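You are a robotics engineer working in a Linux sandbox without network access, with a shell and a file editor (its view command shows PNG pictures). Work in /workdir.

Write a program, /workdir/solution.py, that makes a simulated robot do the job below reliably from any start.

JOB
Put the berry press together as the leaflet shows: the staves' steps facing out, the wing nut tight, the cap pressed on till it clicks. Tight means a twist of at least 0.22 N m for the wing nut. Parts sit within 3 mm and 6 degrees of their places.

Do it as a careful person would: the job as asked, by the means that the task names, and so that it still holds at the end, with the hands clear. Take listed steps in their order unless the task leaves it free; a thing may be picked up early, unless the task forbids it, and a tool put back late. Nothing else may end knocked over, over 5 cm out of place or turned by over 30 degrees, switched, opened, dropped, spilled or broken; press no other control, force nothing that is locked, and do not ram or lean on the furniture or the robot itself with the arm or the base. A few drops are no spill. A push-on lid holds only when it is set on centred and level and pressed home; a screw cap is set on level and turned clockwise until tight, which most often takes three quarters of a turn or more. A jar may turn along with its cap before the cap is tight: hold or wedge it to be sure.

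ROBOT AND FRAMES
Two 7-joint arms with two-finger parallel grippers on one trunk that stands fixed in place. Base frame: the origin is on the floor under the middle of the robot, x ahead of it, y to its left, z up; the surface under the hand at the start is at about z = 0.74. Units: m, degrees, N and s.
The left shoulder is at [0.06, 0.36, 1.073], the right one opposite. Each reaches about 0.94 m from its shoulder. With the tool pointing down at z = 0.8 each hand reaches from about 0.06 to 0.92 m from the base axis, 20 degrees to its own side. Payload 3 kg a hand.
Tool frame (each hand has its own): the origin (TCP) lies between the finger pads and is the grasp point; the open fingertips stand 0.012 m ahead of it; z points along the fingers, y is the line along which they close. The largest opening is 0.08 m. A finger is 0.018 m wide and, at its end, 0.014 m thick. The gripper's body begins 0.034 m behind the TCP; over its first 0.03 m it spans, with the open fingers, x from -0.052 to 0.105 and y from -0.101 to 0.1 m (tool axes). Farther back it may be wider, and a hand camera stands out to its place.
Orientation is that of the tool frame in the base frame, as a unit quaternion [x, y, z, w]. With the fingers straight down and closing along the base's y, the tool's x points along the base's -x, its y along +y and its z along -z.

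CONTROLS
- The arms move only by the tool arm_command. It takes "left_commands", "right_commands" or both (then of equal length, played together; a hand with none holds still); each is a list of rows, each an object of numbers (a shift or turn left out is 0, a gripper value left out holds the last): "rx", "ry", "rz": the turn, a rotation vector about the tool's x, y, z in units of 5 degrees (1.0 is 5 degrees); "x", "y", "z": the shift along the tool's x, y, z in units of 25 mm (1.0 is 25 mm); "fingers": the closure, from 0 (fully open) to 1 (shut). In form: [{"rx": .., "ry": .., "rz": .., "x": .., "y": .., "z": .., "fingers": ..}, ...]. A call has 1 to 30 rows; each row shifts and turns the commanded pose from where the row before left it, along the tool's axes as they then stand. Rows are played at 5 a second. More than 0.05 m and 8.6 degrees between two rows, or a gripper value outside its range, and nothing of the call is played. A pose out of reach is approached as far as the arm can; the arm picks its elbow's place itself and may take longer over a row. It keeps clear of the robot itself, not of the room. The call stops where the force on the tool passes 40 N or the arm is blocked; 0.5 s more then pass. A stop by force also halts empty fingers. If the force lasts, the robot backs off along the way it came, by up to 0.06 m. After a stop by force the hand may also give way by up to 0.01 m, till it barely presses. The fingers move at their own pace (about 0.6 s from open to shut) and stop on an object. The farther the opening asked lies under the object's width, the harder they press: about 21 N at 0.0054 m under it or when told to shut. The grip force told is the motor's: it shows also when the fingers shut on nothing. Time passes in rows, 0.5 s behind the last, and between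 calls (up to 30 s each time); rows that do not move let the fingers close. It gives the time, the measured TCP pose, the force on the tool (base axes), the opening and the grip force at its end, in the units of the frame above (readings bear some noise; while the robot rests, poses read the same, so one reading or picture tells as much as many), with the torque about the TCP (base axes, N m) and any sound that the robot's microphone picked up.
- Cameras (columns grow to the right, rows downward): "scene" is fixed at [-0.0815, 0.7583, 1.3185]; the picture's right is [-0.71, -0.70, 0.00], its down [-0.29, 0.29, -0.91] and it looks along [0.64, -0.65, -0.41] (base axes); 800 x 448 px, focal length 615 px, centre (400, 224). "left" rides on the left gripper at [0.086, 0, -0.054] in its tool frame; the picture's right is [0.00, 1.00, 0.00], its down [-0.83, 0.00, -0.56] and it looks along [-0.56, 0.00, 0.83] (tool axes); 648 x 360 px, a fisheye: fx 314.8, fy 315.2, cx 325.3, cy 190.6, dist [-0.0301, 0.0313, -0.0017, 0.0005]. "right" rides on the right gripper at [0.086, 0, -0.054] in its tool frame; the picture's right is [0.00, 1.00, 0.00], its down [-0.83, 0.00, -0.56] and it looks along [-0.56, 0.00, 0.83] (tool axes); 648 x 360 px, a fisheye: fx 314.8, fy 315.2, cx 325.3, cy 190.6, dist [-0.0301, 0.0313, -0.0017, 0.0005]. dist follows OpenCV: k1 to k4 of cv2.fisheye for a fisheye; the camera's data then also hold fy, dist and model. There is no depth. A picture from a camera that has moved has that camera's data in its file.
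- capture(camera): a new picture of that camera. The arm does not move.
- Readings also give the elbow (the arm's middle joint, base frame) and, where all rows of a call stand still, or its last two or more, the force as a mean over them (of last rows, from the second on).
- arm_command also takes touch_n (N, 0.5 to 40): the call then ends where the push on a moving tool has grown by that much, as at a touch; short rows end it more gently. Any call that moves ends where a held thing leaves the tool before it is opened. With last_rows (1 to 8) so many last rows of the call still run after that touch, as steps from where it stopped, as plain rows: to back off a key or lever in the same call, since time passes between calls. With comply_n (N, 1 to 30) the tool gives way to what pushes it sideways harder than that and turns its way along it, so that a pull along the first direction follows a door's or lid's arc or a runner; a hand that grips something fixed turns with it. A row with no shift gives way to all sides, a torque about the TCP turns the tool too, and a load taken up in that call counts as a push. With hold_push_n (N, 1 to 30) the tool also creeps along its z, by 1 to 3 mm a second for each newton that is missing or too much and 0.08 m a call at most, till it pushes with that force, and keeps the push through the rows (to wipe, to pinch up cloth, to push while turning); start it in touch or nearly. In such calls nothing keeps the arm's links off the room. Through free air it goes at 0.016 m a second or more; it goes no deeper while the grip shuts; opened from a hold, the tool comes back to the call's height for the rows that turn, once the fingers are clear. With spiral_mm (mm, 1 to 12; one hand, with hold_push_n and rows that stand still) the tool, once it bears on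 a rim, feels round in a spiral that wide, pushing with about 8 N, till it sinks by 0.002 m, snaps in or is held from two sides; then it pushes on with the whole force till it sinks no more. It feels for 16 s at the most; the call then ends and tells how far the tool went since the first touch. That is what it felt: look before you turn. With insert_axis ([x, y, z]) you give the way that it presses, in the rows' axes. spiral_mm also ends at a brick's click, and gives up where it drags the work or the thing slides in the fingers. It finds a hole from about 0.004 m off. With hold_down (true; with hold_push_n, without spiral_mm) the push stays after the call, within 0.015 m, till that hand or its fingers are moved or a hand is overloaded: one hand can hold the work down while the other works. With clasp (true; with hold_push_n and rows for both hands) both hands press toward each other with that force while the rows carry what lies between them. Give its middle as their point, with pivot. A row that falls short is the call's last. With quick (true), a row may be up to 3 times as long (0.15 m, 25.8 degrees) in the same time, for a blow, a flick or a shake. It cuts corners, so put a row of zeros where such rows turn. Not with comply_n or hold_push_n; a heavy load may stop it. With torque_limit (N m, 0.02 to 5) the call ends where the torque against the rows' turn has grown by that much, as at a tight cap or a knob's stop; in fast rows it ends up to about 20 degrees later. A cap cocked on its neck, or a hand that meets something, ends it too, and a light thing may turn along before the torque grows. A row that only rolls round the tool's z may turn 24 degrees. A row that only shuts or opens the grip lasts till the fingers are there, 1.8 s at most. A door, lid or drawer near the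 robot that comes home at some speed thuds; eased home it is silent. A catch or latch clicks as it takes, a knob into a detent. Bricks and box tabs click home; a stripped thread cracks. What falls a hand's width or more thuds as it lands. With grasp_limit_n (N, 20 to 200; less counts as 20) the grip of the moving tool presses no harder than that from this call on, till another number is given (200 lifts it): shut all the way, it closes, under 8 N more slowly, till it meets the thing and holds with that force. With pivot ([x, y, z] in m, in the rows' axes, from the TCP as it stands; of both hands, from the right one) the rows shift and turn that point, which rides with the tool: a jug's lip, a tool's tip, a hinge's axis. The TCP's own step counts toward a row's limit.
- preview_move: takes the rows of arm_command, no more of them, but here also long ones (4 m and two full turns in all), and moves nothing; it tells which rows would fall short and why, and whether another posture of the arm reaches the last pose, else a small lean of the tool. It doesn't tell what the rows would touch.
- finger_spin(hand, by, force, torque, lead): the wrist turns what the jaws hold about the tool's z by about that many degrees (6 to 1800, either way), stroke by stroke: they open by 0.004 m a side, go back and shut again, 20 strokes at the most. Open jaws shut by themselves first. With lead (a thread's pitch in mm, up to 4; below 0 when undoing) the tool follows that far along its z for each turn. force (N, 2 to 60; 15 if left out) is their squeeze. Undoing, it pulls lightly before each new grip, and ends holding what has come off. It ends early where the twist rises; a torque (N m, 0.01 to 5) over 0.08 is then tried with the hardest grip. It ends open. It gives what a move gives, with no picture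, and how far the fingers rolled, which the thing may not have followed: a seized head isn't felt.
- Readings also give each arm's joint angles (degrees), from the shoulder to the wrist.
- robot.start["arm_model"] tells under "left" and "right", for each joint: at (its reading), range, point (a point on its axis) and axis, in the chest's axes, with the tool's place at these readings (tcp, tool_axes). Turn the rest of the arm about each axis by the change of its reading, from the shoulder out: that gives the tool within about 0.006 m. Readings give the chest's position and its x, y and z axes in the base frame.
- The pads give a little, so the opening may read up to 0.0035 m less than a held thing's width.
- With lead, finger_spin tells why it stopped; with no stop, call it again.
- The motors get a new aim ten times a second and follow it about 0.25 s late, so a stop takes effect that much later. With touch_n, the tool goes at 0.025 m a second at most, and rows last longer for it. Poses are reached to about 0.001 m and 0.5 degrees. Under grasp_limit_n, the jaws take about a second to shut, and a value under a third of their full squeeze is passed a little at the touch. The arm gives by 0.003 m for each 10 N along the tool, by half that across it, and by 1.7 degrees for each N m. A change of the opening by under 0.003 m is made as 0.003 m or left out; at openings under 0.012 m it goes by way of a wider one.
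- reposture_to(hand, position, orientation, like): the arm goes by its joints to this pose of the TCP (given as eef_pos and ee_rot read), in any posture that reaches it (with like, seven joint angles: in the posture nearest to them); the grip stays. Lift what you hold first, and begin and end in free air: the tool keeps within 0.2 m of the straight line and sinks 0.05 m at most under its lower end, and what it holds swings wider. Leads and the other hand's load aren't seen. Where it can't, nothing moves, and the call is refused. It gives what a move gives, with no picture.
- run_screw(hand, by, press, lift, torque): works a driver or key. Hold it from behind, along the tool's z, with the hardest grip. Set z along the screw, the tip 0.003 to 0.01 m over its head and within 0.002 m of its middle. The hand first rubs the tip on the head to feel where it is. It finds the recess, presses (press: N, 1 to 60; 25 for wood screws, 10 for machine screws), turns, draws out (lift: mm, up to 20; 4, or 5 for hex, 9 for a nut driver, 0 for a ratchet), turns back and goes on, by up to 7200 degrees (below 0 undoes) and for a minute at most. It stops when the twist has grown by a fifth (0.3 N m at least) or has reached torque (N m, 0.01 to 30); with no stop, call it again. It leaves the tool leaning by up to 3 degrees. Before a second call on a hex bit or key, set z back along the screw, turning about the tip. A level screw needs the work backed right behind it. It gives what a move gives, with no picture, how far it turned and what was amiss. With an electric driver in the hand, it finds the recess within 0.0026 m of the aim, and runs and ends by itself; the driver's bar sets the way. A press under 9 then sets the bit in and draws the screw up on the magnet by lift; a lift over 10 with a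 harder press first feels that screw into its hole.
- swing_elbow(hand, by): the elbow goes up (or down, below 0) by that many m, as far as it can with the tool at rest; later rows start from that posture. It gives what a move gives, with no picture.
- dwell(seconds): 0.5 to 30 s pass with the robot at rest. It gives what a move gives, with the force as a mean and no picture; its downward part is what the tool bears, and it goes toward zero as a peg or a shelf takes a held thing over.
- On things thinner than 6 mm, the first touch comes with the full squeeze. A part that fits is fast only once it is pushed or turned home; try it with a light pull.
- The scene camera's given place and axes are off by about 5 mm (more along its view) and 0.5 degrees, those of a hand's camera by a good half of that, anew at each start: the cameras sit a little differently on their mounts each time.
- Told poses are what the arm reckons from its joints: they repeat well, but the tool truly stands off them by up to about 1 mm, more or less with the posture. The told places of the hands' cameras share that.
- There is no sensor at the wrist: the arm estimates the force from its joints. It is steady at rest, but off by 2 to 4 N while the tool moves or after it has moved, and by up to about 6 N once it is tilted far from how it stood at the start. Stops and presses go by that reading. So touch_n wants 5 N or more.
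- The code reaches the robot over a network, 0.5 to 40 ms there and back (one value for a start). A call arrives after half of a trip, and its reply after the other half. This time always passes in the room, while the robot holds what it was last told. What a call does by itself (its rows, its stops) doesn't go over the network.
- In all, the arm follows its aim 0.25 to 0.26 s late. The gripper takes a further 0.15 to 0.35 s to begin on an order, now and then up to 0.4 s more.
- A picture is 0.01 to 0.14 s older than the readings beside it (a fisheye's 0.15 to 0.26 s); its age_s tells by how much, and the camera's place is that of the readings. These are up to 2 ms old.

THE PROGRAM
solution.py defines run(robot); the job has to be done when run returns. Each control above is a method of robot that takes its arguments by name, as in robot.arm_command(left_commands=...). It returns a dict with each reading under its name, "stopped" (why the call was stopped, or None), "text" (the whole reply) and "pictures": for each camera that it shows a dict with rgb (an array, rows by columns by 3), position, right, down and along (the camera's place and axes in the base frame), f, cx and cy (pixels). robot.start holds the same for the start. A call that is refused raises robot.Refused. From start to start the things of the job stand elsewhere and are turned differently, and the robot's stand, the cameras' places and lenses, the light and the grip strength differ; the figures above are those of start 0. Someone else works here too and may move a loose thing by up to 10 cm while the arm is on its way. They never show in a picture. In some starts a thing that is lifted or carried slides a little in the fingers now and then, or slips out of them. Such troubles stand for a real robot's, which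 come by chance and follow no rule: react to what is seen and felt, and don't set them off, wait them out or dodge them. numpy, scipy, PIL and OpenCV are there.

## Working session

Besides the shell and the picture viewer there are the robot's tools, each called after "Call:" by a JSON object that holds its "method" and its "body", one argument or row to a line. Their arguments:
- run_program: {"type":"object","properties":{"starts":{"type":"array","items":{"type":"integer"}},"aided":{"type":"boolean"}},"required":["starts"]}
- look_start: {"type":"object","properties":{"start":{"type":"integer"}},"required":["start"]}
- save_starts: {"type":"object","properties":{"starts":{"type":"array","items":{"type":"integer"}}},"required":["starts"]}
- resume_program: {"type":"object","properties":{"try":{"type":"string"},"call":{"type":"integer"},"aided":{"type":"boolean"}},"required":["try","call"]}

Start 0 reads:
clock: 0.0
left_eef_pos: [0.4373, 0.2793, 1.1874]
left_ee_rot: [0.001, 1.0, 0.0, 0.0]
left_wrist_force: [0.0, 0.0, 0.0]
left_torque: [0.0, 0.0, 0.0]
left_opening: 0.08
left_grasp_force: 0.0
left_joint angles: [4.6, -31.7, 5.9, 132.3, 3.2, 79.3, 9.0]
left_elbow: [-0.0369, 0.359, 1.3851]
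right_eef_pos: [0.5595, -0.147, 1.148]
right_ee_rot: [0.0, 1.0, 0.0, 0.0]
right_wrist_force: [0.0, 0.0, 0.0]
right_torque: [0.0, 0.0, 0.0]
right_opening: 0.08
right_grasp_force: 0.0
right_joint angles: [18.2, -3.3, 4.8, 111.0, 0.3, 72.3, 22.9]
right_elbow: [0.1191, -0.3331, 1.3931]
chest position: [-0.0002, 0.0002, 1.0731]
chest axes: [[1.0, -0.0002, 0.0], [0.0002, 1.0, 0.0], [0.0, 0.0, 1.0]]
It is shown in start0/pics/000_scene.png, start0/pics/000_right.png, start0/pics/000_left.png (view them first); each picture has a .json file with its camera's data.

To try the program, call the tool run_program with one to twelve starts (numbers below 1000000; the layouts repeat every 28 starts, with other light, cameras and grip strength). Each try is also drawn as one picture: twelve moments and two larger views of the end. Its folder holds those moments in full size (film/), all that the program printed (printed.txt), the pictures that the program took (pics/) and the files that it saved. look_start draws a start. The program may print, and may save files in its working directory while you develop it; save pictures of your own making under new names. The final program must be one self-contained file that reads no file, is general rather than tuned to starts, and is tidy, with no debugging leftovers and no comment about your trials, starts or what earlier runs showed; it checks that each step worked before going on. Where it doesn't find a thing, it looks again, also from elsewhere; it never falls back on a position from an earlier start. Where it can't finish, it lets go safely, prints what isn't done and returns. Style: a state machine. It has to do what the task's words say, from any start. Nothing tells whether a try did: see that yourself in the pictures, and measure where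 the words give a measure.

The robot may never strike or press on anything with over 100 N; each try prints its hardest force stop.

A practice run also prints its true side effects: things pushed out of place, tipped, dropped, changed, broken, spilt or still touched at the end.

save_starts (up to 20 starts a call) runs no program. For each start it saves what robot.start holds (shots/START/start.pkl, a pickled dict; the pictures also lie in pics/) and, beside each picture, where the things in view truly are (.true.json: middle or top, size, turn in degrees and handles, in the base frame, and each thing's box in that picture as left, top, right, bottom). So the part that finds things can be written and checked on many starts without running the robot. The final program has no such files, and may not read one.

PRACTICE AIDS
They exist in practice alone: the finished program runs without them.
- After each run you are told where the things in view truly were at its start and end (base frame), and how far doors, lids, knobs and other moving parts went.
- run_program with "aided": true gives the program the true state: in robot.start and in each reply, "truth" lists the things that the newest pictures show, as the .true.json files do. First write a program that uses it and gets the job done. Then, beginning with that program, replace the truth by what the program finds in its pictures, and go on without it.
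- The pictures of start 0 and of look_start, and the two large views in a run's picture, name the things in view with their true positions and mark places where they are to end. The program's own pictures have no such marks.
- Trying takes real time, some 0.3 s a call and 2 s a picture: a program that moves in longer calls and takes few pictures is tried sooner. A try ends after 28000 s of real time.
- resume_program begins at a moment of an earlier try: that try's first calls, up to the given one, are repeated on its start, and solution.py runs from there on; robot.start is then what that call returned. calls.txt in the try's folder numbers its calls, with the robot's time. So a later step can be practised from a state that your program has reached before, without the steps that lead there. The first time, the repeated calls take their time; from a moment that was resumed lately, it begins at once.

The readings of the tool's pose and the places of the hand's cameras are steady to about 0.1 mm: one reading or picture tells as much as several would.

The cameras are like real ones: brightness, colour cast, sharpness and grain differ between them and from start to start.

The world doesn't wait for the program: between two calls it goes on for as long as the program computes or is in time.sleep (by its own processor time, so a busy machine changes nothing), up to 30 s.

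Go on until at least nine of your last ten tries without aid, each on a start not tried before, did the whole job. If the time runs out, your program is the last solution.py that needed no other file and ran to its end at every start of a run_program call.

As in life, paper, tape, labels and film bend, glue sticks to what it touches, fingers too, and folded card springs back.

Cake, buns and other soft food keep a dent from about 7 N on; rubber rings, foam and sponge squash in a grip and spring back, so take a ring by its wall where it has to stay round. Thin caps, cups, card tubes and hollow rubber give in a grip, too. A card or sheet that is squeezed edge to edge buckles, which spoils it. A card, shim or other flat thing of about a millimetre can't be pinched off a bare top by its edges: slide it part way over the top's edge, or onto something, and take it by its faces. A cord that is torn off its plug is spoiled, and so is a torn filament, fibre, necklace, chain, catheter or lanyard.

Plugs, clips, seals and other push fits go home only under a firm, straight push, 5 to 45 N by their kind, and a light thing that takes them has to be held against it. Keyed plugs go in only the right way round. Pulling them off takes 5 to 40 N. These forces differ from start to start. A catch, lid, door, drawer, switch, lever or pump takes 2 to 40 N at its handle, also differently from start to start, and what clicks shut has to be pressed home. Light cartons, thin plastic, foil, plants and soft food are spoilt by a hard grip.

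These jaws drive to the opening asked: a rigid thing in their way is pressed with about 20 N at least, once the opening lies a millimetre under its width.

```bash
cd /workdir; ls -laR . | head -50; cat start0/pics/*.json; nproc; free -g; python3 -c "import cv2, scipy, numpy; print(cv2.__version__, scipy.__version__, numpy.__version__)"; python3 --version
```

```text
.:
total 16
drwxr-xr-x  4 agent agent 4096 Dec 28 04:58 .
drwxr-xr-x 22 root  root  4096 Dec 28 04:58 ..
drwxr-xr-x  2 agent agent 4096 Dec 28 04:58 pics
drwxr-xr-x  3 agent agent 4096 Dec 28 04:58 start0

./pics:
total 8
drwxr-xr-x 2 agent agent 4096 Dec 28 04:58 .
drwxr-xr-x 4 agent agent 4096 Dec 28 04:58 ..

./start0:
total 12
drwxr-xr-x 3 agent agent 4096 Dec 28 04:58 .
drwxr-xr-x 4 agent agent 4096 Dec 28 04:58 ..
drwxr-xr-x 2 agent agent 4096 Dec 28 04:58 pics

./start0/pics:
total 1324
drwxr-xr-x 2 agent agent   4096 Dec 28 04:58 .
drwxr-xr-x 3 agent agent   4096 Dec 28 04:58 ..
-rw-r--r-- 1 agent agent    269 Jan  1  1970 000_left.json
-rw-r--r-- 1 agent agent 324649 Jan  1  1970 000_left.png
-rw-r--r-- 1 agent agent    273 Jan  1  1970 000_right.json
-rw-r--r-- 1 agent agent 365877 Jan  1  1970 000_right.png
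-rw-r--r-- 1 agent agent    197 Jan  1  1970 000_scene.json
-rw-r--r-- 1 agent agent 635636 Jan  1  1970 000_scene.png
{"position": [0.3517, 0.2791, 1.2415], "right": [0.002, 1.0, 0.0005], "down": [0.827, -0.002, 0.5621], "along": [0.5621, -0.0008, -0.827], "f": 314.8, "cx": 325.3, "cy": 190.6, "fy": 315.2, "dist": [-0.0301, 0.0313, -0.0017, 0.0005], "model": "fisheye", "age_s": 0.229}{"position": [0.4737, -0.1462, 1.2021], "right": [0.0011, 1.0, 0.0004], "down": [0.8269, -0.0011, 0.5623], "along": [0.5623, -0.0004, -0.827], "f": 314.8, "cx": 325.3, "cy": 190.6, "fy": 315.2, "dist": [-0.0301, 0.0313, -0.0017, 0.0005], "model": "fisheye", "age_s": 0.236}{"position": [-0.0815, 0.7583, 1.3185], "right": [-0.713, -0.7012, 0.0], "down": [-0.2881, 0.2929, -0.9117], "along": [0.6393, -0.65, -0.4108], "f": 615.4, "cx": 400.0, "cy": 224.0, "age_s": 0.117}2
               total        used        free      shared  buff/cache   available
Mem:               3           0           3           0           0           3
Swap:              0           0           0
4.12.0 1.16.1 2.3.5
Python 3.13.15
```

View /workdir/start0/pics/000_scene.png

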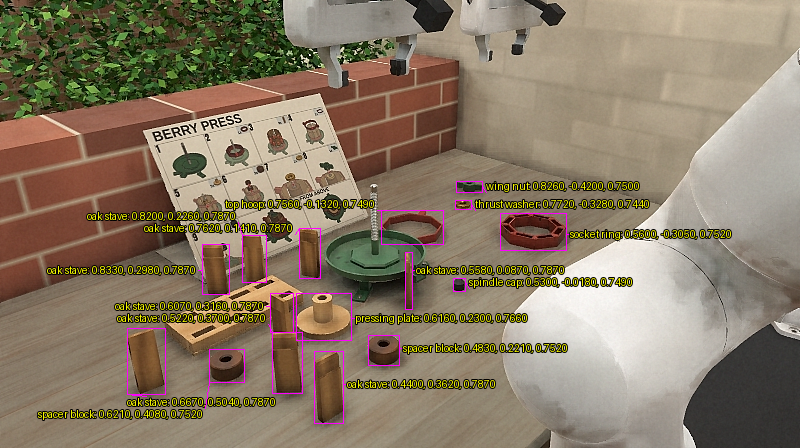

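View /workdir/start0/pics/000_right.png

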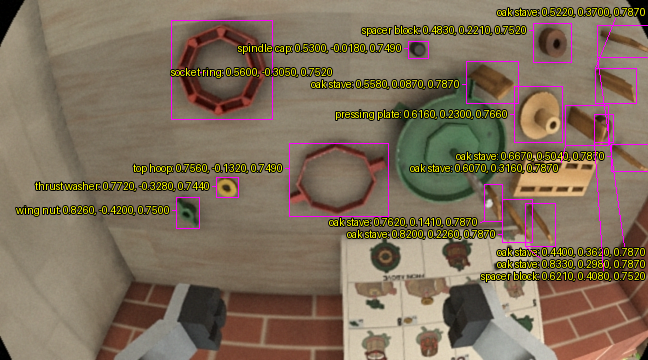

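View /workdir/start0/pics/000_left.png

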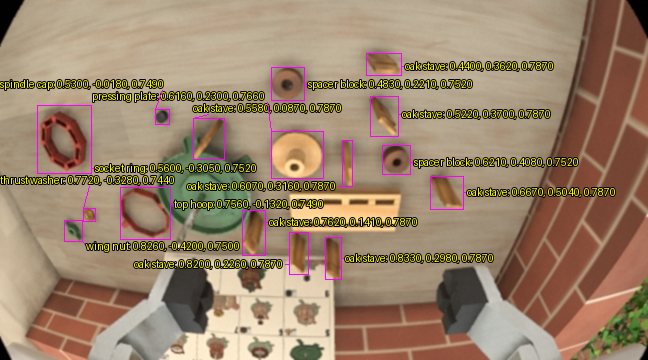

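Call:
{"method": "save_starts", "body": {
  "starts": [0,1,2,3,4,5,6,7,8,9,10,11,12,13]
}}

```text
shots/0: start.pkl, pics/000_scene.true.json, pics/000_right.true.json, pics/000_left.true.json
shots/1: start.pkl, pics/000_scene.true.json, pics/000_right.true.json, pics/000_left.true.json
shots/2: start.pkl, pics/000_scene.true.json, pics/000_right.true.json, pics/000_left.true.json
shots/3: start.pkl, pics/000_scene.true.json, pics/000_right.true.json, pics/000_left.true.json
shots/4: start.pkl, pics/000_scene.true.json, pics/000_right.true.json, pics/000_left.true.json
shots/5: start.pkl, pics/000_scene.true.json, pics/000_right.true.json, pics/000_left.true.json
shots/6: start.pkl, pics/000_scene.true.json, pics/000_right.true.json, pics/000_left.true.json
shots/7: start.pkl, pics/000_scene.true.json, pics/000_right.true.json, pics/000_left.true.json
shots/8: start.pkl, pics/000_scene.true.json, pics/000_right.true.json, pics/000_left.true.json
shots/9: start.pkl, pics/000_scene.true.json, pics/000_right.true.json, pics/000_left.true.json
shots/10: start.pkl, pics/000_scene.true.json, pics/000_right.true.json, pics/000_left.true.json
shots/11: start.pkl, pics/000_scene.true.json, pics/000_right.true.json, pics/000_left.true.json
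shots/12: start.pkl, pics/000_scene.true.json, pics/000_right.true.json, pics/000_left.true.json
shots/13: start.pkl, pics/000_scene.true.json, pics/000_right.true.json, pics/000_left.true.json
```

```bash
cd /workdir; ls -R shots | head -40; cat shots/0/pics/*scene.true.json
```

```text
shots:
0
1
10
11
12
13
2
3
4
5
6
7
8
9

shots/0:
pics
start.pkl

shots/0/pics:
000_left.json
000_left.png
000_left.true.json
000_right.json
000_right.png
000_right.true.json
000_scene.json
000_scene.png
000_scene.true.json

shots/1:
pics
start.pkl

shots/1/pics:
000_left.json
000_left.png
000_left.true.json
000_right.json
{"time_s": 0.0, "things": [{"name": "socket ring", "centre": [0.56, -0.305, 0.752], "size": [0.129, 0.129, 0.024], "yaw": -166.0, "tilt": 0, "foot_top_z": [0.74, 0.764], "box": [500, 213, 566, 250]}, {"name": "oak stave", "centre": [0.667, 0.504, 0.787], "size": [0.011, 0.034, 0.095], "yaw": -9.0, "tilt": 0, "foot_top_z": [0.74, 0.835], "box": [127, 328, 165, 394]}, {"name": "oak stave", "centre": [0.522, 0.37, 0.787], "size": [0.011, 0.034, 0.095], "yaw": 137.0, "tilt": 0, "foot_top_z": [0.74, 0.835], "box": [272, 332, 302, 393]}, {"name": "oak stave", "centre": [0.607, 0.316, 0.787], "size": [0.011, 0.034, 0.095], "yaw": -87.0, "tilt": 0, "foot_top_z": [0.74, 0.835], "box": [270, 293, 293, 332]}, {"name": "oak stave", "centre": [0.44, 0.362, 0.787], "size": [0.011, 0.034, 0.095], "yaw": 178.0, "tilt": 0, "foot_top_z": [0.74, 0.835], "box": [314, 351, 343, 423]}, {"name": "oak stave", "centre": [0.762, 0.141, 0.787], "size": [0.011, 0.034, 0.095], "yaw": 115.0, "tilt": 0, "foot_top_z": [0.74, 0.835], "box": [299, 228, 320, 278]}, {"name": "oak stave", "centre": [0.82, 0.226, 0.787], "size": [0.011, 0.034, 0.095], "yaw": -51.0, "tilt": 0, "foot_top_z": [0.74, 0.835],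 "box": [242, 235, 266, 282]}, {"name": "oak stave", "centre": [0.558, 0.087, 0.787], "size": [0.011, 0.034, 0.095], "yaw": -135.0, "tilt": 0, "foot_top_z": [0.74, 0.835], "box": [405, 252, 412, 309]}, {"name": "oak stave", "centre": [0.833, 0.298, 0.787], "size": [0.011, 0.034, 0.095], "yaw": 135.0, "tilt": 0, "foot_top_z": [0.74, 0.835], "box": [202, 244, 229, 294]}, {"name": "top hoop", "centre": [0.756, -0.132, 0.749], "size": [0.177, 0.125, 0.018], "yaw": -64.0, "tilt": 0, "foot_top_z": [0.74, 0.758], "box": [381, 210, 443, 244]}, {"name": "pressing plate", "centre": [0.616, 0.23, 0.766], "size": [0.09, 0.09, 0.052], "yaw": -90.0, "tilt": 0, "foot_top_z": [0.74, 0.792], "box": [296, 293, 351, 340]}, {"name": "spacer block", "centre": [0.483, 0.221, 0.752], "size": [0.048, 0.048, 0.024], "yaw": -73.0, "tilt": 0, "foot_top_z": [0.74, 0.764], "box": [368, 335, 399, 365]}, {"name": "spacer block", "centre": [0.621, 0.408, 0.752], "size": [0.048, 0.048, 0.024], "yaw": 150.0, "tilt": 0, "foot_top_z": [0.74, 0.764], "box": [209, 349, 244, 382]}, {"name": "thrust washer", "centre": [0.772, -0.328, 0.744], "size": [0.038, 0.038, 0.008], "yaw": -21.0, "tilt": 0, "foot_top_z": [0.74, 0.748], "box": [455, 200, 471, 209]}, {"name": "wing nut", "centre": [0.826, -0.42, 0.75], "size": [0.068, 0.032, 0.02], "yaw": -157.0, "tilt": 0, "foot_top_z": [0.74, 0.76], "box": [456, 181, 482, 192]}, {"name": "spindle cap", "centre": [0.53, -0.018, 0.749], "size": [0.022, 0.022, 0.018], "yaw": -145.0, "tilt": 0, "foot_top_z": [0.74, 0.758], "box": [453, 278, 465, 291]}]}
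```

```bash
cd /workdir; python3 -c "
import pickle
s=pickle.load(open('shots/0/start.pkl','rb'))
for k,v in s.items():
    if k=='pictures':
        for c,p in v.items(): print(c,{a:(b if a!='rgb' else b.shape) for a,b in p.items()})
    else: print(k,':',v)
"
python3 -c "
from PIL import Image
im=Image.open('/workdir/shots/0/pics/000_scene.png').crop((130,80,400,300)).resize((1350,1100),Image.LANCZOS); im.save('/workdir/pics/leaf0.png')
ims=[Image.open(f'/workdir/shots/{i}/pics/000_scene.png') for i in range(1,7)]
W=Image.new('RGB',(1600,448*3))
for i,m in enumerate(ims): W.paste(m,((i%2)*800,(i//2)*448))
W.save('/workdir/pics/m1.png')
"
```

```text
stopped : None
text : clock: 0.0
left_eef_pos: [0.4373, 0.2793, 1.1874]
left_ee_rot: [0.001, 1.0, 0.0, 0.0]
left_wrist_force: [0.0, 0.0, 0.0]
left_torque: [0.0, 0.0, 0.0]
left_opening: 0.08
left_grasp_force: 0.0
left_joint angles: [4.6, -31.7, 5.9, 132.3, 3.2, 79.3, 9.0]
left_elbow: [-0.0369, 0.359, 1.3851]
right_eef_pos: [0.5595, -0.147, 1.148]
right_ee_rot: [0.0, 1.0, 0.0, 0.0]
right_wrist_force: [0.0, 0.0, 0.0]
right_torque: [0.0, 0.0, 0.0]
right_opening: 0.08
right_grasp_force: 0.0
right_joint angles: [18.2, -3.3, 4.8, 111.0, 0.3, 72.3, 22.9]
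right_elbow: [0.1191, -0.3331, 1.3931]
chest position: [-0.0002, 0.0002, 1.0731]
chest axes: [[1.0, -0.0002, 0.0], [0.0002, 1.0, 0.0], [0.0, 0.0, 1.0]]
clock : 0.0
left_eef_pos : [0.4373, 0.2793, 1.1874]
left_ee_rot : [0.001, 1.0, 0.0, 0.0]
left_wrist_force : [0.0, 0.0, 0.0]
left_torque : [0.0, 0.0, 0.0]
left_opening : 0.08
left_grasp_force : 0.0
left_joint angles : [4.6, -31.7, 5.9, 132.3, 3.2, 79.3, 9.0]
left_elbow : [-0.0369, 0.359, 1.3851]
right_eef_pos : [0.5595, -0.147, 1.148]
right_ee_rot : [0.0, 1.0, 0.0, 0.0]
right_wrist_force : [0.0, 0.0, 0.0]
right_torque : [0.0, 0.0, 0.0]
right_opening : 0.08
right_grasp_force : 0.0
right_joint angles : [18.2, -3.3, 4.8, 111.0, 0.3, 72.3, 22.9]
right_elbow : [0.1191, -0.3331, 1.3931]
chest position : [-0.0002, 0.0002, 1.0731]
chest axes : [[1.0, -0.0002, 0.0], [0.0002, 1.0, 0.0], [0.0, 0.0, 1.0]]
scene {'position': array([-0.0815,  0.7583,  1.3185]), 'right': array([-0.713 , -0.7012,  0.    ]), 'down': array([-0.2881,  0.2929, -0.9117]), 'along': array([ 0.6393, -0.65  , -0.4108]), 'f': 615.4, 'cx': 400.0, 'cy': 224.0, 'age_s': 0.117, 'rgb': (448, 800, 3)}
right {'position': array([ 0.4737, -0.1462,  1.2021]), 'right': array([1.1e-03, 1.0e+00, 4.0e-04]), 'down': array([ 0.8269, -0.0011,  0.5623]), 'along': array([ 5.623e-01, -4.000e-04, -8.270e-01]), 'f': 314.8, 'cx': 325.3, 'cy': 190.6, 'fy': 315.2, 'dist': array([-0.0301,  0.0313, -0.0017,  0.0005]), 'model': 'fisheye', 'age_s': 0.236, 'rgb': (360, 648, 3)}
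left {'position': array([0.3517, 0.2791, 1.2415]), 'right': array([2.e-03, 1.e+00, 5.e-04]), 'down': array([ 0.827 , -0.002 ,  0.5621]), 'along': array([ 5.621e-01, -8.000e-04, -8.270e-01]), 'f': 314.8, 'cx': 325.3, 'cy': 190.6, 'fy': 315.2, 'dist': array([-0.0301,  0.0313, -0.0017,  0.0005]), 'model': 'fisheye', 'age_s': 0.229, 'rgb': (360, 648, 3)}
arm_model : {'left': {'at': [4.56, -31.75, 5.92, 132.35, 3.16, 79.28, 8.98], 'range': [[-164.0, 164.0], [-99.0, 99.0], [-164.0, 164.0], [6.0, 174.0], [-164.0, 164.0], [-33.0, 179.0], [-209.0, 119.0]], 'point': [[0.06, 0.36, 0.0], [0.06, 0.36, 0.0], [-0.1057, 0.3732, 0.2687], [-0.0369, 0.3592, 0.3119], [0.3502, 0.2932, 0.3214], [0.3502, 0.2932, 0.3214], [0.4371, 0.2794, 0.2144]], 'axis': [[0.0, 0.0, -1.0], [0.0796, 0.9968, 0.0], [0.5245, -0.0419, -0.8504], [0.1666, 0.9845, 0.0543], [-0.9704, 0.154, 0.186], [0.1567, 0.9876, 0.0002], [0.0, -0.0002, 1.0]], 'slides': [False, False, False, False, False, False, False], 'tcp': [0.4371, 0.2794, 0.1144], 'tool_axes': [[-1.0, 0.0007, 0.0], [0.0007, 1.0, 0.0002], [0.0, 0.0002, -1.0]]}, 'right': {'at': [18.21, -3.29, 4.78, 110.99, 0.29, 72.28, 22.89], 'range': [[-164.0, 164.0], [-99.0, 99.0], [-164.0, 164.0], [6.0, 174.0], [-164.0, 164.0], [-33.0, 179.0], [-209.0, 119.0]], 'point': [[0.06, -0.36, 0.0], [0.06, -0.36, 0.0], [0.0428, -0.3657, 0.3155], [0.1186, -0.3335, 0.3202], [0.4785, -0.181, 0.2819], [0.4785, -0.181, 0.2819], [0.5596, -0.1467, 0.1749]], 'axis': [[0.0, 0.0, 1.0], [-0.3125, 0.9499, 0.0], [-0.0544, -0.0179, 0.9984], [-0.3905, 0.9206, -0.0048], [0.8775, 0.3707, -0.3044], [-0.3891, 0.9212, 0.0], [0.0, 0.0, -1.0]], 'slides': [False, False, False, False, False, False, False], 'tcp': [0.5596, -0.1467, 0.0749], 'tool_axes': [[-1.0, -0.0002, 0.0], [-0.0002, 1.0, 0.0], [0.0, 0.0, -1.0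]]}}
```

View /workdir/pics/leaf0.png

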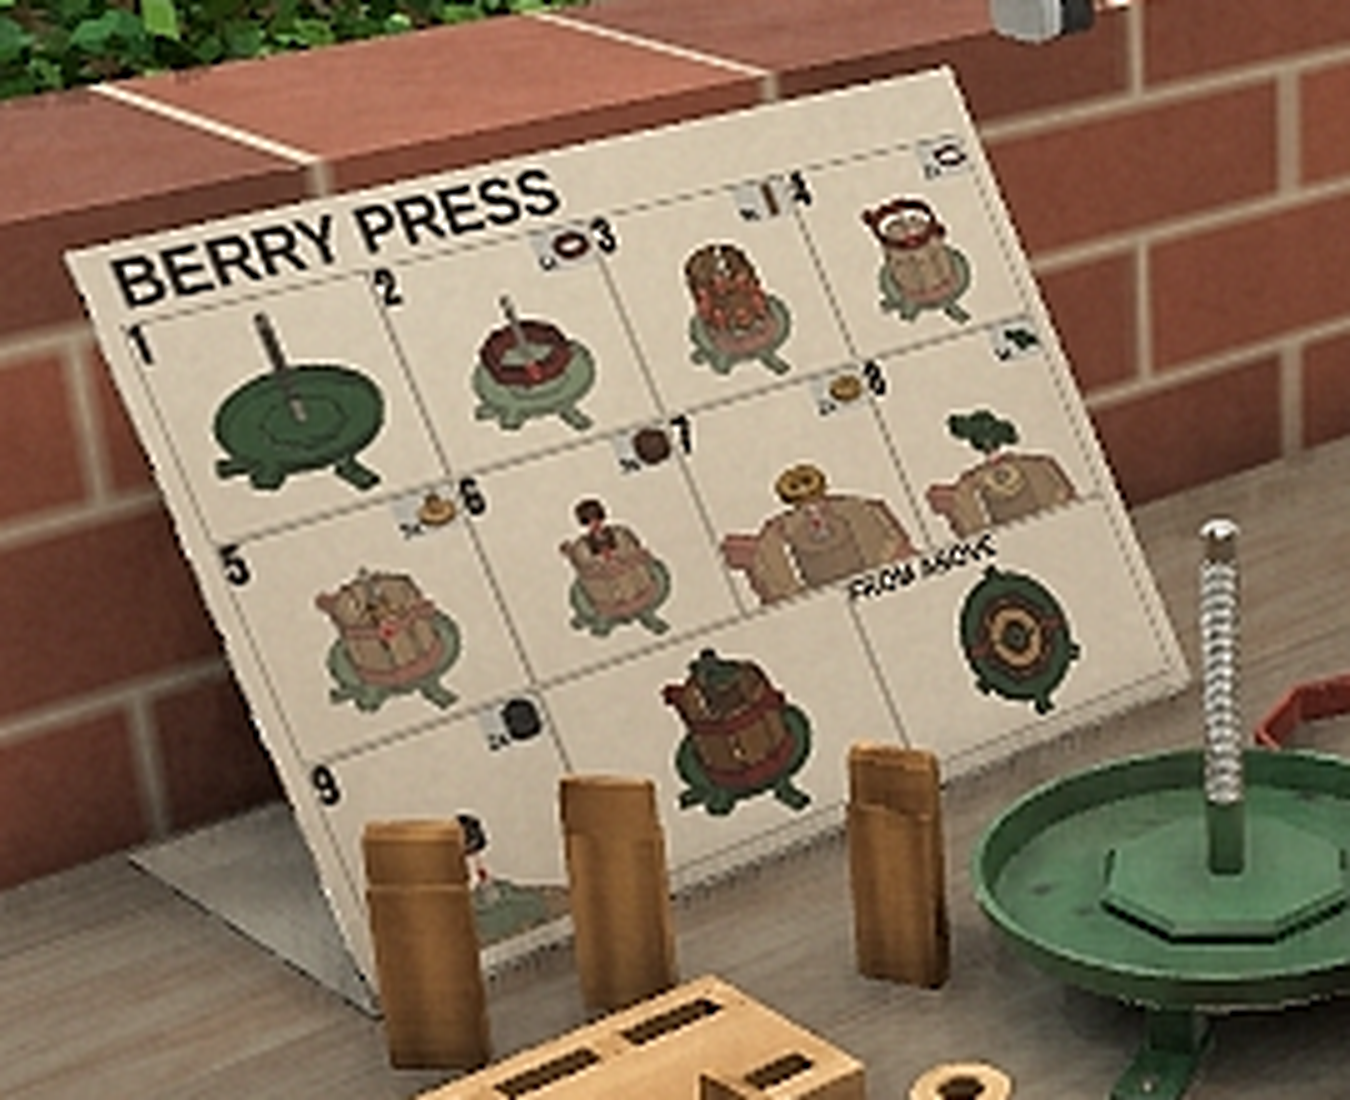

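View /workdir/pics/m1.png

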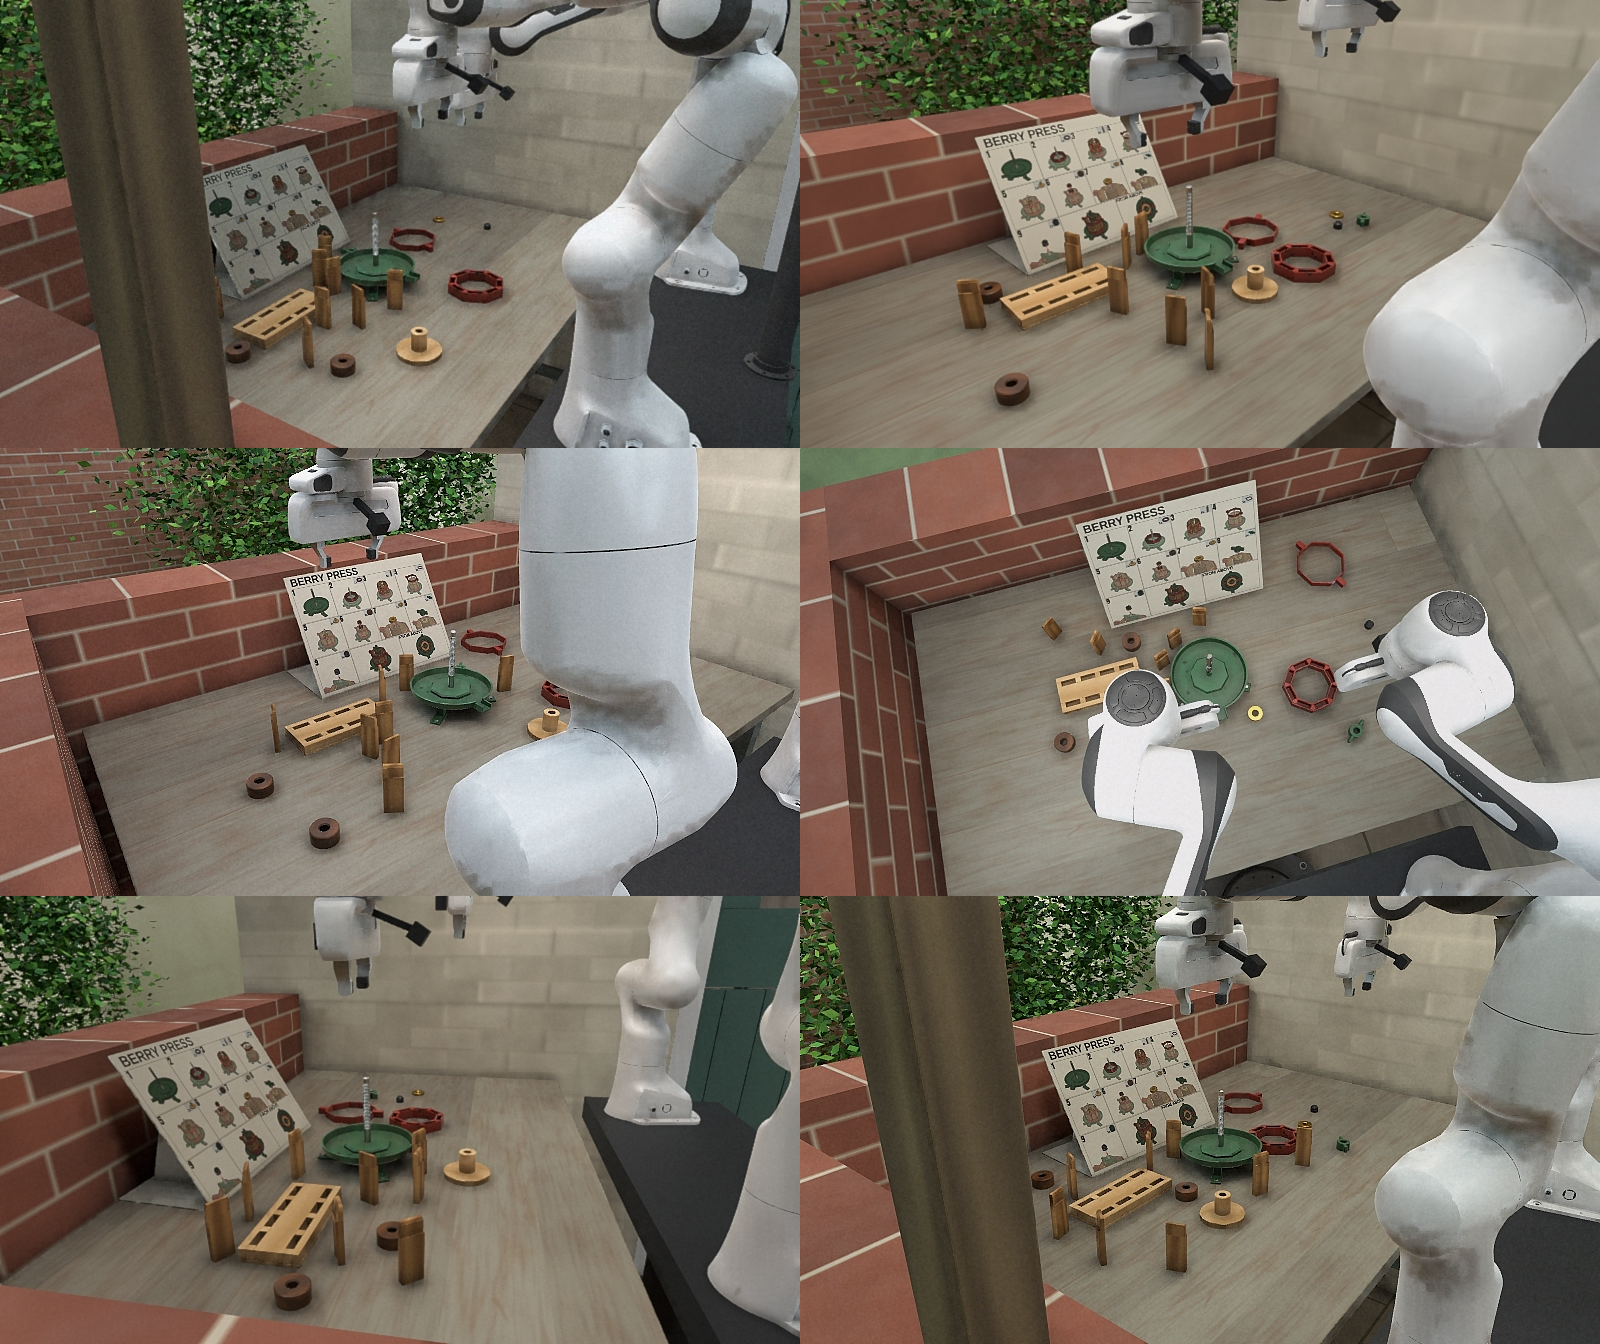

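Call:
{"method": "save_starts", "body": {
  "starts": [14,15,16,17,18,19,20,21,22,23,24,25,26,27]
}}

```text
shots/14: start.pkl, pics/000_scene.true.json, pics/000_right.true.json, pics/000_left.true.json
shots/15: start.pkl, pics/000_scene.true.json, pics/000_right.true.json, pics/000_left.true.json
shots/16: start.pkl, pics/000_scene.true.json, pics/000_right.true.json, pics/000_left.true.json
shots/17: start.pkl, pics/000_scene.true.json, pics/000_right.true.json, pics/000_left.true.json
shots/18: start.pkl, pics/000_scene.true.json, pics/000_right.true.json, pics/000_left.true.json
shots/19: start.pkl, pics/000_scene.true.json, pics/000_right.true.json, pics/000_left.true.json
shots/20: start.pkl, pics/000_scene.true.json, pics/000_right.true.json, pics/000_left.true.json
shots/21: start.pkl, pics/000_scene.true.json, pics/000_right.true.json, pics/000_left.true.json
shots/22: start.pkl, pics/000_scene.true.json, pics/000_right.true.json, pics/000_left.true.json
shots/23: start.pkl, pics/000_scene.true.json, pics/000_right.true.json, pics/000_left.true.json
shots/24: start.pkl, pics/000_scene.true.json, pics/000_right.true.json, pics/000_left.true.json
shots/25: start.pkl, pics/000_scene.true.json, pics/000_right.true.json, pics/000_left.true.json
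shots/26: start.pkl, pics/000_scene.true.json, pics/000_right.true.json, pics/000_left.true.json
shots/27: start.pkl, pics/000_scene.true.json, pics/000_right.true.json, pics/000_left.true.json
```

```bash
cd /workdir; cat > lay.py <<'E'
import json,pickle,numpy as np
import matplotlib
E
python3 -c "import matplotlib; print(matplotlib.__version__)"; pip list 2>/dev/null | head -50; which gcc g++ cc
python3 - <<'E'
import json,pickle,numpy as np
for s in range(28):
    T={}
    for c in ['scene','left','right']:
        for t in json.load(open(f'/workdir/shots/{s}/pics/000_{c}.true.json'))['things']:
            T[(t['name'],tuple(t['centre']))]=t
    st=pickle.load(open(f'/workdir/shots/{s}/start.pkl','rb'))
    print(s,len(T),st['left_eef_pos'],st['left_ee_rot'],st['right_eef_pos'],st['right_ee_rot'],st['chest position'], st['arm_model']['left']['point'][0], sorted(set(t['foot_top_z'][0] for t in T.values())), set(t['tilt'] for t in T.values()))
E
```

```text
0 16 [0.4373, 0.2793, 1.1874] [0.001, 1.0, 0.0, 0.0] [0.5595, -0.147, 1.148] [0.0, 1.0, 0.0, 0.0] [-0.0002, 0.0002, 1.0731] [0.06, 0.36, 0.0] [0.74] {0}
1 16 [0.4537, 0.24, 1.1951] [0.0, 1.0, 0.0, 0.0] [0.5593, -0.1407, 1.1203] [0.0, 1.0, 0.0, 0.001] [0.0, 0.0002, 1.0729] [0.06, 0.36, 0.0] [0.74] {0}
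2 16 [0.4953, 0.3346, 1.1223] [0.0, 1.0, 0.0, 0.0] [0.557, -0.1096, 1.1876] [0.0, 1.0, 0.0, 0.0] [0.0, 0.0, 1.073] [0.06, 0.36, 0.0] [0.74] {0}
3 16 [0.6572, 0.2194, 1.1315] [0.001, 1.0, 0.0, 0.0] [0.5111, -0.2002, 1.1382] [0.001, 1.0, 0.0, 0.0] [0.0001, -0.0, 1.073] [0.06, 0.36, 0.0] [0.74] {0}
4 16 [0.4945, 0.1443, 1.1457] [0.0, 1.0, 0.0, 0.0] [0.501, -0.2726, 1.1022] [0.0, 1.0, 0.0, 0.0] [-0.0001, -0.0001, 1.073] [0.06, 0.36, 0.0] [0.74] {0}
5 16 [0.6388, 0.2618, 1.1188] [0.0, 1.0, 0.0, 0.0] [0.5205, -0.1766, 1.1896] [0.0, 1.0, 0.0, 0.0] [-0.0001, 0.0, 1.0731] [0.06, 0.36, 0.0] [0.74] {0}
6 16 [0.5381, 0.2024, 1.1795] [0.0, 1.0, 0.0, 0.0] [0.4967, -0.3213, 1.1301] [0.001, 1.0, 0.0, -0.001] [0.0001, 0.0, 1.0729] [0.06, 0.36, 0.0] [0.74] {0}
7 16 [0.6629, 0.2225, 1.1012] [0.0, 1.0, 0.0, 0.0] [0.5068, -0.2838, 1.2079] [-0.001, 1.0, 0.0, 0.001] [0.0002, -0.0001, 1.073] [0.06, 0.36, 0.0] [0.74] {0}
8 16 [0.5497, 0.0955, 1.1145] [0.001, 1.0, 0.0, 0.0] [0.4715, -0.2812, 1.1606] [-0.001, 1.0, -0.001, -0.001] [-0.0, -0.0001, 1.0729] [0.06, 0.36, 0.0] [0.74] {0}
9 16 [0.5349, 0.2198, 1.1718] [-0.001, 1.0, 0.0, 0.0] [0.4654, -0.2821, 1.1806] [0.001, 1.0, 0.001, -0.001] [0.0, -0.0001, 1.0729] [0.06, 0.36, 0.0] [0.74] {0}
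10 16 [0.5599, 0.3154, 1.1944] [0.0, 1.0, 0.0, 0.0] [0.5768, -0.1405, 1.144] [0.0, 1.0, 0.0, 0.0] [0.0002, 0.0001, 1.0731] [0.06, 0.36, 0.0] [0.74] {0}
11 16 [0.3343, 0.0332, 1.1645] [0.0, 1.0, 0.0, 0.0] [0.5262, -0.3835, 1.2037] [0.0, 1.0, 0.0, 0.0] [-0.0001, -0.0, 1.0728] [0.06, 0.36, 0.0] [0.74] {0}
12 16 [0.616, 0.2039, 1.1876] [0.0, 1.0, 0.0, 0.0] [0.5962, -0.2234, 1.1886] [0.0, 1.0, 0.0, 0.0] [-0.0001, -0.0, 1.0729] [0.06, 0.36, 0.0] [0.74] {0, 90}
13 16 [0.6262, 0.1804, 1.1055] [0.0, 1.0, 0.0, 0.0] [0.5786, -0.3553, 1.1251] [0.0, 1.0, 0.0, 0.0] [-0.0, 0.0001, 1.073] [0.06, 0.36, 0.0] [0.74] {0}
14 16 [0.5593, 0.2818, 1.1574] [0.0, 1.0, 0.0, 0.0] [0.581, -0.1886, 1.1801] [-0.001, 1.0, 0.0, 0.0] [-0.0001, -0.0, 1.073] [0.06, 0.36, 0.0] [0.74] {0}
15 16 [0.4966, 0.2276, 1.1974] [0.0, 1.0, 0.0, 0.0] [0.4681, -0.2196, 1.2001] [0.001, 1.0, 0.0, -0.002] [0.0001, 0.0001, 1.0729] [0.06, 0.36, 0.0] [0.74] {0}
16 16 [0.5297, 0.1454, 1.1123] [-0.002, 1.0, 0.0, -0.002] [0.5097, -0.3273, 1.1146] [0.001, 1.0, 0.0, 0.0] [0.0, 0.0002, 1.0728] [0.06, 0.36, 0.0] [0.74] {0}
17 16 [0.4954, 0.2043, 1.1032] [0.0, 1.0, 0.0, 0.0] [0.6092, -0.2432, 1.1505] [-0.001, 1.0, 0.0, 0.0] [0.0001, -0.0, 1.0731] [0.06, 0.36, 0.0] [0.74] {0}
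18 16 [0.6722, 0.192, 1.1277] [0.0, 1.0, 0.0, 0.0] [0.5367, -0.3059, 1.1106] [0.0, 1.0, 0.0, 0.0] [-0.0, 0.0003, 1.0731] [0.06, 0.36, 0.0] [0.74] {0}
19 16 [0.5077, 0.2138, 1.1147] [0.0, 1.0, 0.0, 0.0] [0.624, -0.2541, 1.1543] [0.0, 1.0, 0.0, 0.0] [0.0001, -0.0002, 1.0731] [0.06, 0.36, 0.0] [0.74] {0}
20 16 [0.6278, 0.2853, 1.1012] [0.0, 1.0, 0.0, 0.0] [0.5674, -0.3598, 1.102] [0.0, 1.0, 0.0, 0.0] [0.0001, -0.0, 1.0731] [0.06, 0.36, 0.0] [0.74] {0}
21 16 [0.6193, 0.222, 1.1631] [0.0, 1.0, 0.0, 0.0] [0.4892, -0.1757, 1.1377] [0.0, 1.0, -0.001, 0.002] [0.0001, 0.0, 1.0728] [0.06, 0.36, 0.0] [0.74] {0}
22 16 [0.4908, 0.2455, 1.111] [0.002, 1.0, 0.002, -0.001] [0.5793, -0.2803, 1.1945] [0.0, 1.0, 0.0, 0.0] [-0.0001, 0.0, 1.073] [0.06, 0.36, 0.0] [0.74] {0}
23 16 [0.6208, 0.3168, 1.1334] [0.001, 1.0, 0.0, 0.0] [0.5249, -0.2506, 1.1397] [0.0, 1.0, 0.0, 0.0] [-0.0001, -0.0002, 1.0729] [0.06, 0.36, 0.0] [0.74] {0}
24 16 [0.5466, 0.1993, 1.1673] [0.0, 1.0, 0.0, 0.0] [0.5894, -0.3327, 1.1274] [0.0, 1.0, 0.0, 0.0] [-0.0, -0.0001, 1.073] [0.06, 0.36, 0.0] [0.74] {0}
25 16 [0.5782, 0.3003, 1.1707] [0.0, 1.0, 0.0, 0.0] [0.6118, -0.2838, 1.1798] [0.001, 1.0, -0.001, 0.001] [0.0, 0.0001, 1.0731] [0.06, 0.36, 0.0] [0.74] {0}
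26 16 [0.582, 0.2112, 1.2007] [-0.001, 1.0, 0.001, -0.001] [0.4621, -0.2703, 1.1974] [0.0, 1.0, 0.0, 0.0] [-0.0, 0.0, 1.0732] [0.06, 0.36, 0.0] [0.74] {0}
27 16 [0.6316, 0.1902, 1.1096] [0.003, 1.0, 0.001, 0.001] [0.4592, -0.2301, 1.1264] [0.0, 1.0, 0.0, 0.0] [-0.0, -0.0001, 1.073] [0.06, 0.36, 0.0] [0.74] {0, 90}Traceback (most recent call last):
  File "<string>", line 1, in <module>
    import matplotlib; print(matplotlib.__version__)
    ^^^^^^^^^^^^^^^^^
ModuleNotFoundError: No module named 'matplotlib'
which: no gcc in (/usr/local/sbin:/usr/local/bin:/usr/sbin:/usr/bin:/sbin:/bin)
which: no g++ in (/usr/local/sbin:/usr/local/bin:/usr/sbin:/usr/bin:/sbin:/bin)
which: no cc in (/usr/local/sbin:/usr/local/bin:/usr/sbin:/usr/bin:/sbin:/bin)
```

```bash
cd /workdir; rm lay.py; cat > tl.py <<'E'
import json,pickle,numpy as np
def truth(s):
    T={}
    for c in ['scene','left','right']:
        for t in json.load(open(f'/workdir/shots/{s}/pics/000_{c}.true.json'))['things']:
            T[(t['name'],tuple(t['centre']))]=t
    return list(T.values())
def start(s): return pickle.load(open(f'/workdir/shots/{s}/start.pkl','rb'))
E
python3 - <<'E'
from tl import *
from collections import defaultdict
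D=defaultdict(list)
for s in range(28):
    for t in truth(s):
        D[t['name']].append(t['centre']+t['size'])
        if t['tilt']: print(s,t)
for k,v in D.items():
    v=np.array(v); print(k,len(v),v.min(0),v.max(0))
# min spacing
for s in range(28):
    T=truth(s); P=np.array([t['centre'][:2] for t in T]); d=np.linalg.norm(P[:,None]-P[None],axis=2)+np.eye(len(P))
    i,j=np.unravel_index(d.argmin(),d.shape); 
    st=[k for k,t in enumerate(T) if t['name']=='oak stave']
    print(s,T[i]['name'],T[j]['name'],round(d.min(),3), 'stave-stave',d[np.ix_(st,st)].min().round(3))
E
```

```text
12 {'name': 'oak stave', 'centre': [0.826, 0.117, 0.745], 'size': [0.011, 0.034, 0.095], 'yaw': 1.0, 'tilt': 90, 'foot_top_z': [0.74, 0.751], 'box': [468, 170, 503, 197]}
27 {'name': 'oak stave', 'centre': [0.49, -0.058, 0.757], 'size': [0.011, 0.034, 0.095], 'yaw': 99.0, 'tilt': 90, 'foot_top_z': [0.74, 0.774], 'box': [433, 58, 457, 127]}
socket ring 28 [ 0.391 -0.46   0.752  0.129  0.129  0.024] [0.716 0.011 0.752 0.129 0.129 0.024]
oak stave 224 [ 0.386 -0.212  0.745  0.011  0.034  0.095] [0.949 0.532 0.787 0.011 0.034 0.095]
top hoop 28 [ 0.486 -0.596  0.749  0.177  0.125  0.018] [ 0.939 -0.109  0.749  0.177  0.125  0.018]
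pressing plate 28 [ 0.425 -0.129  0.766  0.09   0.09   0.052] [0.616 0.427 0.766 0.09  0.09  0.052]
spacer block 56 [ 0.4   -0.028  0.752  0.048  0.048  0.024] [0.94  0.554 0.752 0.048 0.048 0.024]
thrust washer 28 [ 0.462 -0.585  0.744  0.038  0.038  0.008] [ 0.819 -0.085  0.744  0.038  0.038  0.008]
wing nut 28 [ 0.409 -0.597  0.75   0.068  0.032  0.02 ] [0.826 0.011 0.75  0.068 0.032 0.02 ]
spindle cap 28 [ 0.425 -0.523  0.749  0.022  0.022  0.018] [ 0.79  -0.018  0.749  0.022  0.022  0.018]
0 oak stave oak stave 0.073 stave-stave 0.073
1 oak stave oak stave 0.057 stave-stave 0.057
2 oak stave oak stave 0.068 stave-stave 0.068
3 oak stave oak stave 0.057 stave-stave 0.057
4 oak stave oak stave 0.062 stave-stave 0.062
5 oak stave spacer block 0.086 stave-stave 0.087
6 oak stave spacer block 0.091 stave-stave 0.094
7 oak stave oak stave 0.066 stave-stave 0.066
8 oak stave oak stave 0.053 stave-stave 0.053
9 oak stave oak stave 0.059 stave-stave 0.059
10 thrust washer wing nut 0.089 stave-stave 0.089
11 oak stave oak stave 0.057 stave-stave 0.057
12 oak stave spacer block 0.065 stave-stave 0.093
13 oak stave oak stave 0.051 stave-stave 0.051
14 oak stave oak stave 0.07 stave-stave 0.07
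15 oak stave oak stave 0.045 stave-stave 0.045
16 oak stave oak stave 0.088 stave-stave 0.088
17 oak stave spacer block 0.067 stave-stave 0.117
18 oak stave oak stave 0.052 stave-stave 0.052
19 oak stave oak stave 0.056 stave-stave 0.056
20 oak stave spacer block 0.062 stave-stave 0.079
21 oak stave spacer block 0.068 stave-stave 0.078
22 oak stave oak stave 0.047 stave-stave 0.047
23 oak stave oak stave 0.059 stave-stave 0.059
24 oak stave spacer block 0.067 stave-stave 0.094
25 oak stave oak stave 0.082 stave-stave 0.082
26 oak stave oak stave 0.096 stave-stave 0.096
27 oak stave oak stave 0.064 stave-stave 0.064
```

Call:
{"method": "look_start", "body": {
  "start": 12
}}

```text
clock: 0.0
left_eef_pos: [0.616, 0.2039, 1.1876]
left_ee_rot: [0.0, 1.0, 0.0, 0.0]
left_wrist_force: [0.0, 0.0, 0.0]
left_torque: [0.0, 0.0, 0.0]
left_opening: 0.08
left_grasp_force: 0.1
left_joint angles: [11.2, 2.6, 4.6, 98.1, -0.2, 79.3, 15.8]
left_elbow: [0.1529, 0.335, 1.385]
right_eef_pos: [0.5962, -0.2234, 1.1886]
right_ee_rot: [0.0, 1.0, 0.0, 0.0]
right_wrist_force: [0.0, 0.0, 0.0]
right_torque: [0.0, 0.0, 0.0]
right_opening: 0.08
right_grasp_force: 0.0
right_joint angles: [9.3, -1.8, 5.0, 103.3, 0.1, 78.5, 14.2]
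right_elbow: [0.1299, -0.341, 1.391]
chest position: [-0.0001, -0.0, 1.0729]
chest axes: [[1.0, -0.0002, 0.0], [0.0002, 1.0, 0.0], [0.0, 0.0, 1.0]]
pictures: runs/003_start12/pics/000_scene.png, runs/003_start12/pics/000_right.png, runs/003_start12/pics/000_left.png
```

View /workdir/runs/003_start12/pics/000_scene.png

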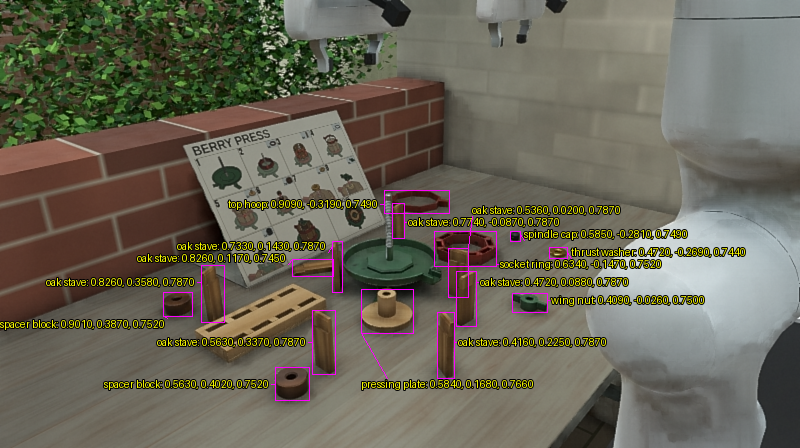

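```bash
cd /workdir; python3 -c "
from PIL import Image
for k,rng in enumerate([range(0,12),range(12,28)]):
    ims=[Image.open(f'/workdir/shots/{i}/pics/000_left.png') for i in rng]
    n=len(ims)
    W=Image.new('RGB',(648*3,360*((n+2)//3)))
    for i,m in enumerate(ims): W.paste(m,((i%3)*648,(i//3)*360))
    W.save(f'/workdir/pics/ml{k}.png')
"
```

```text
(no output)
```

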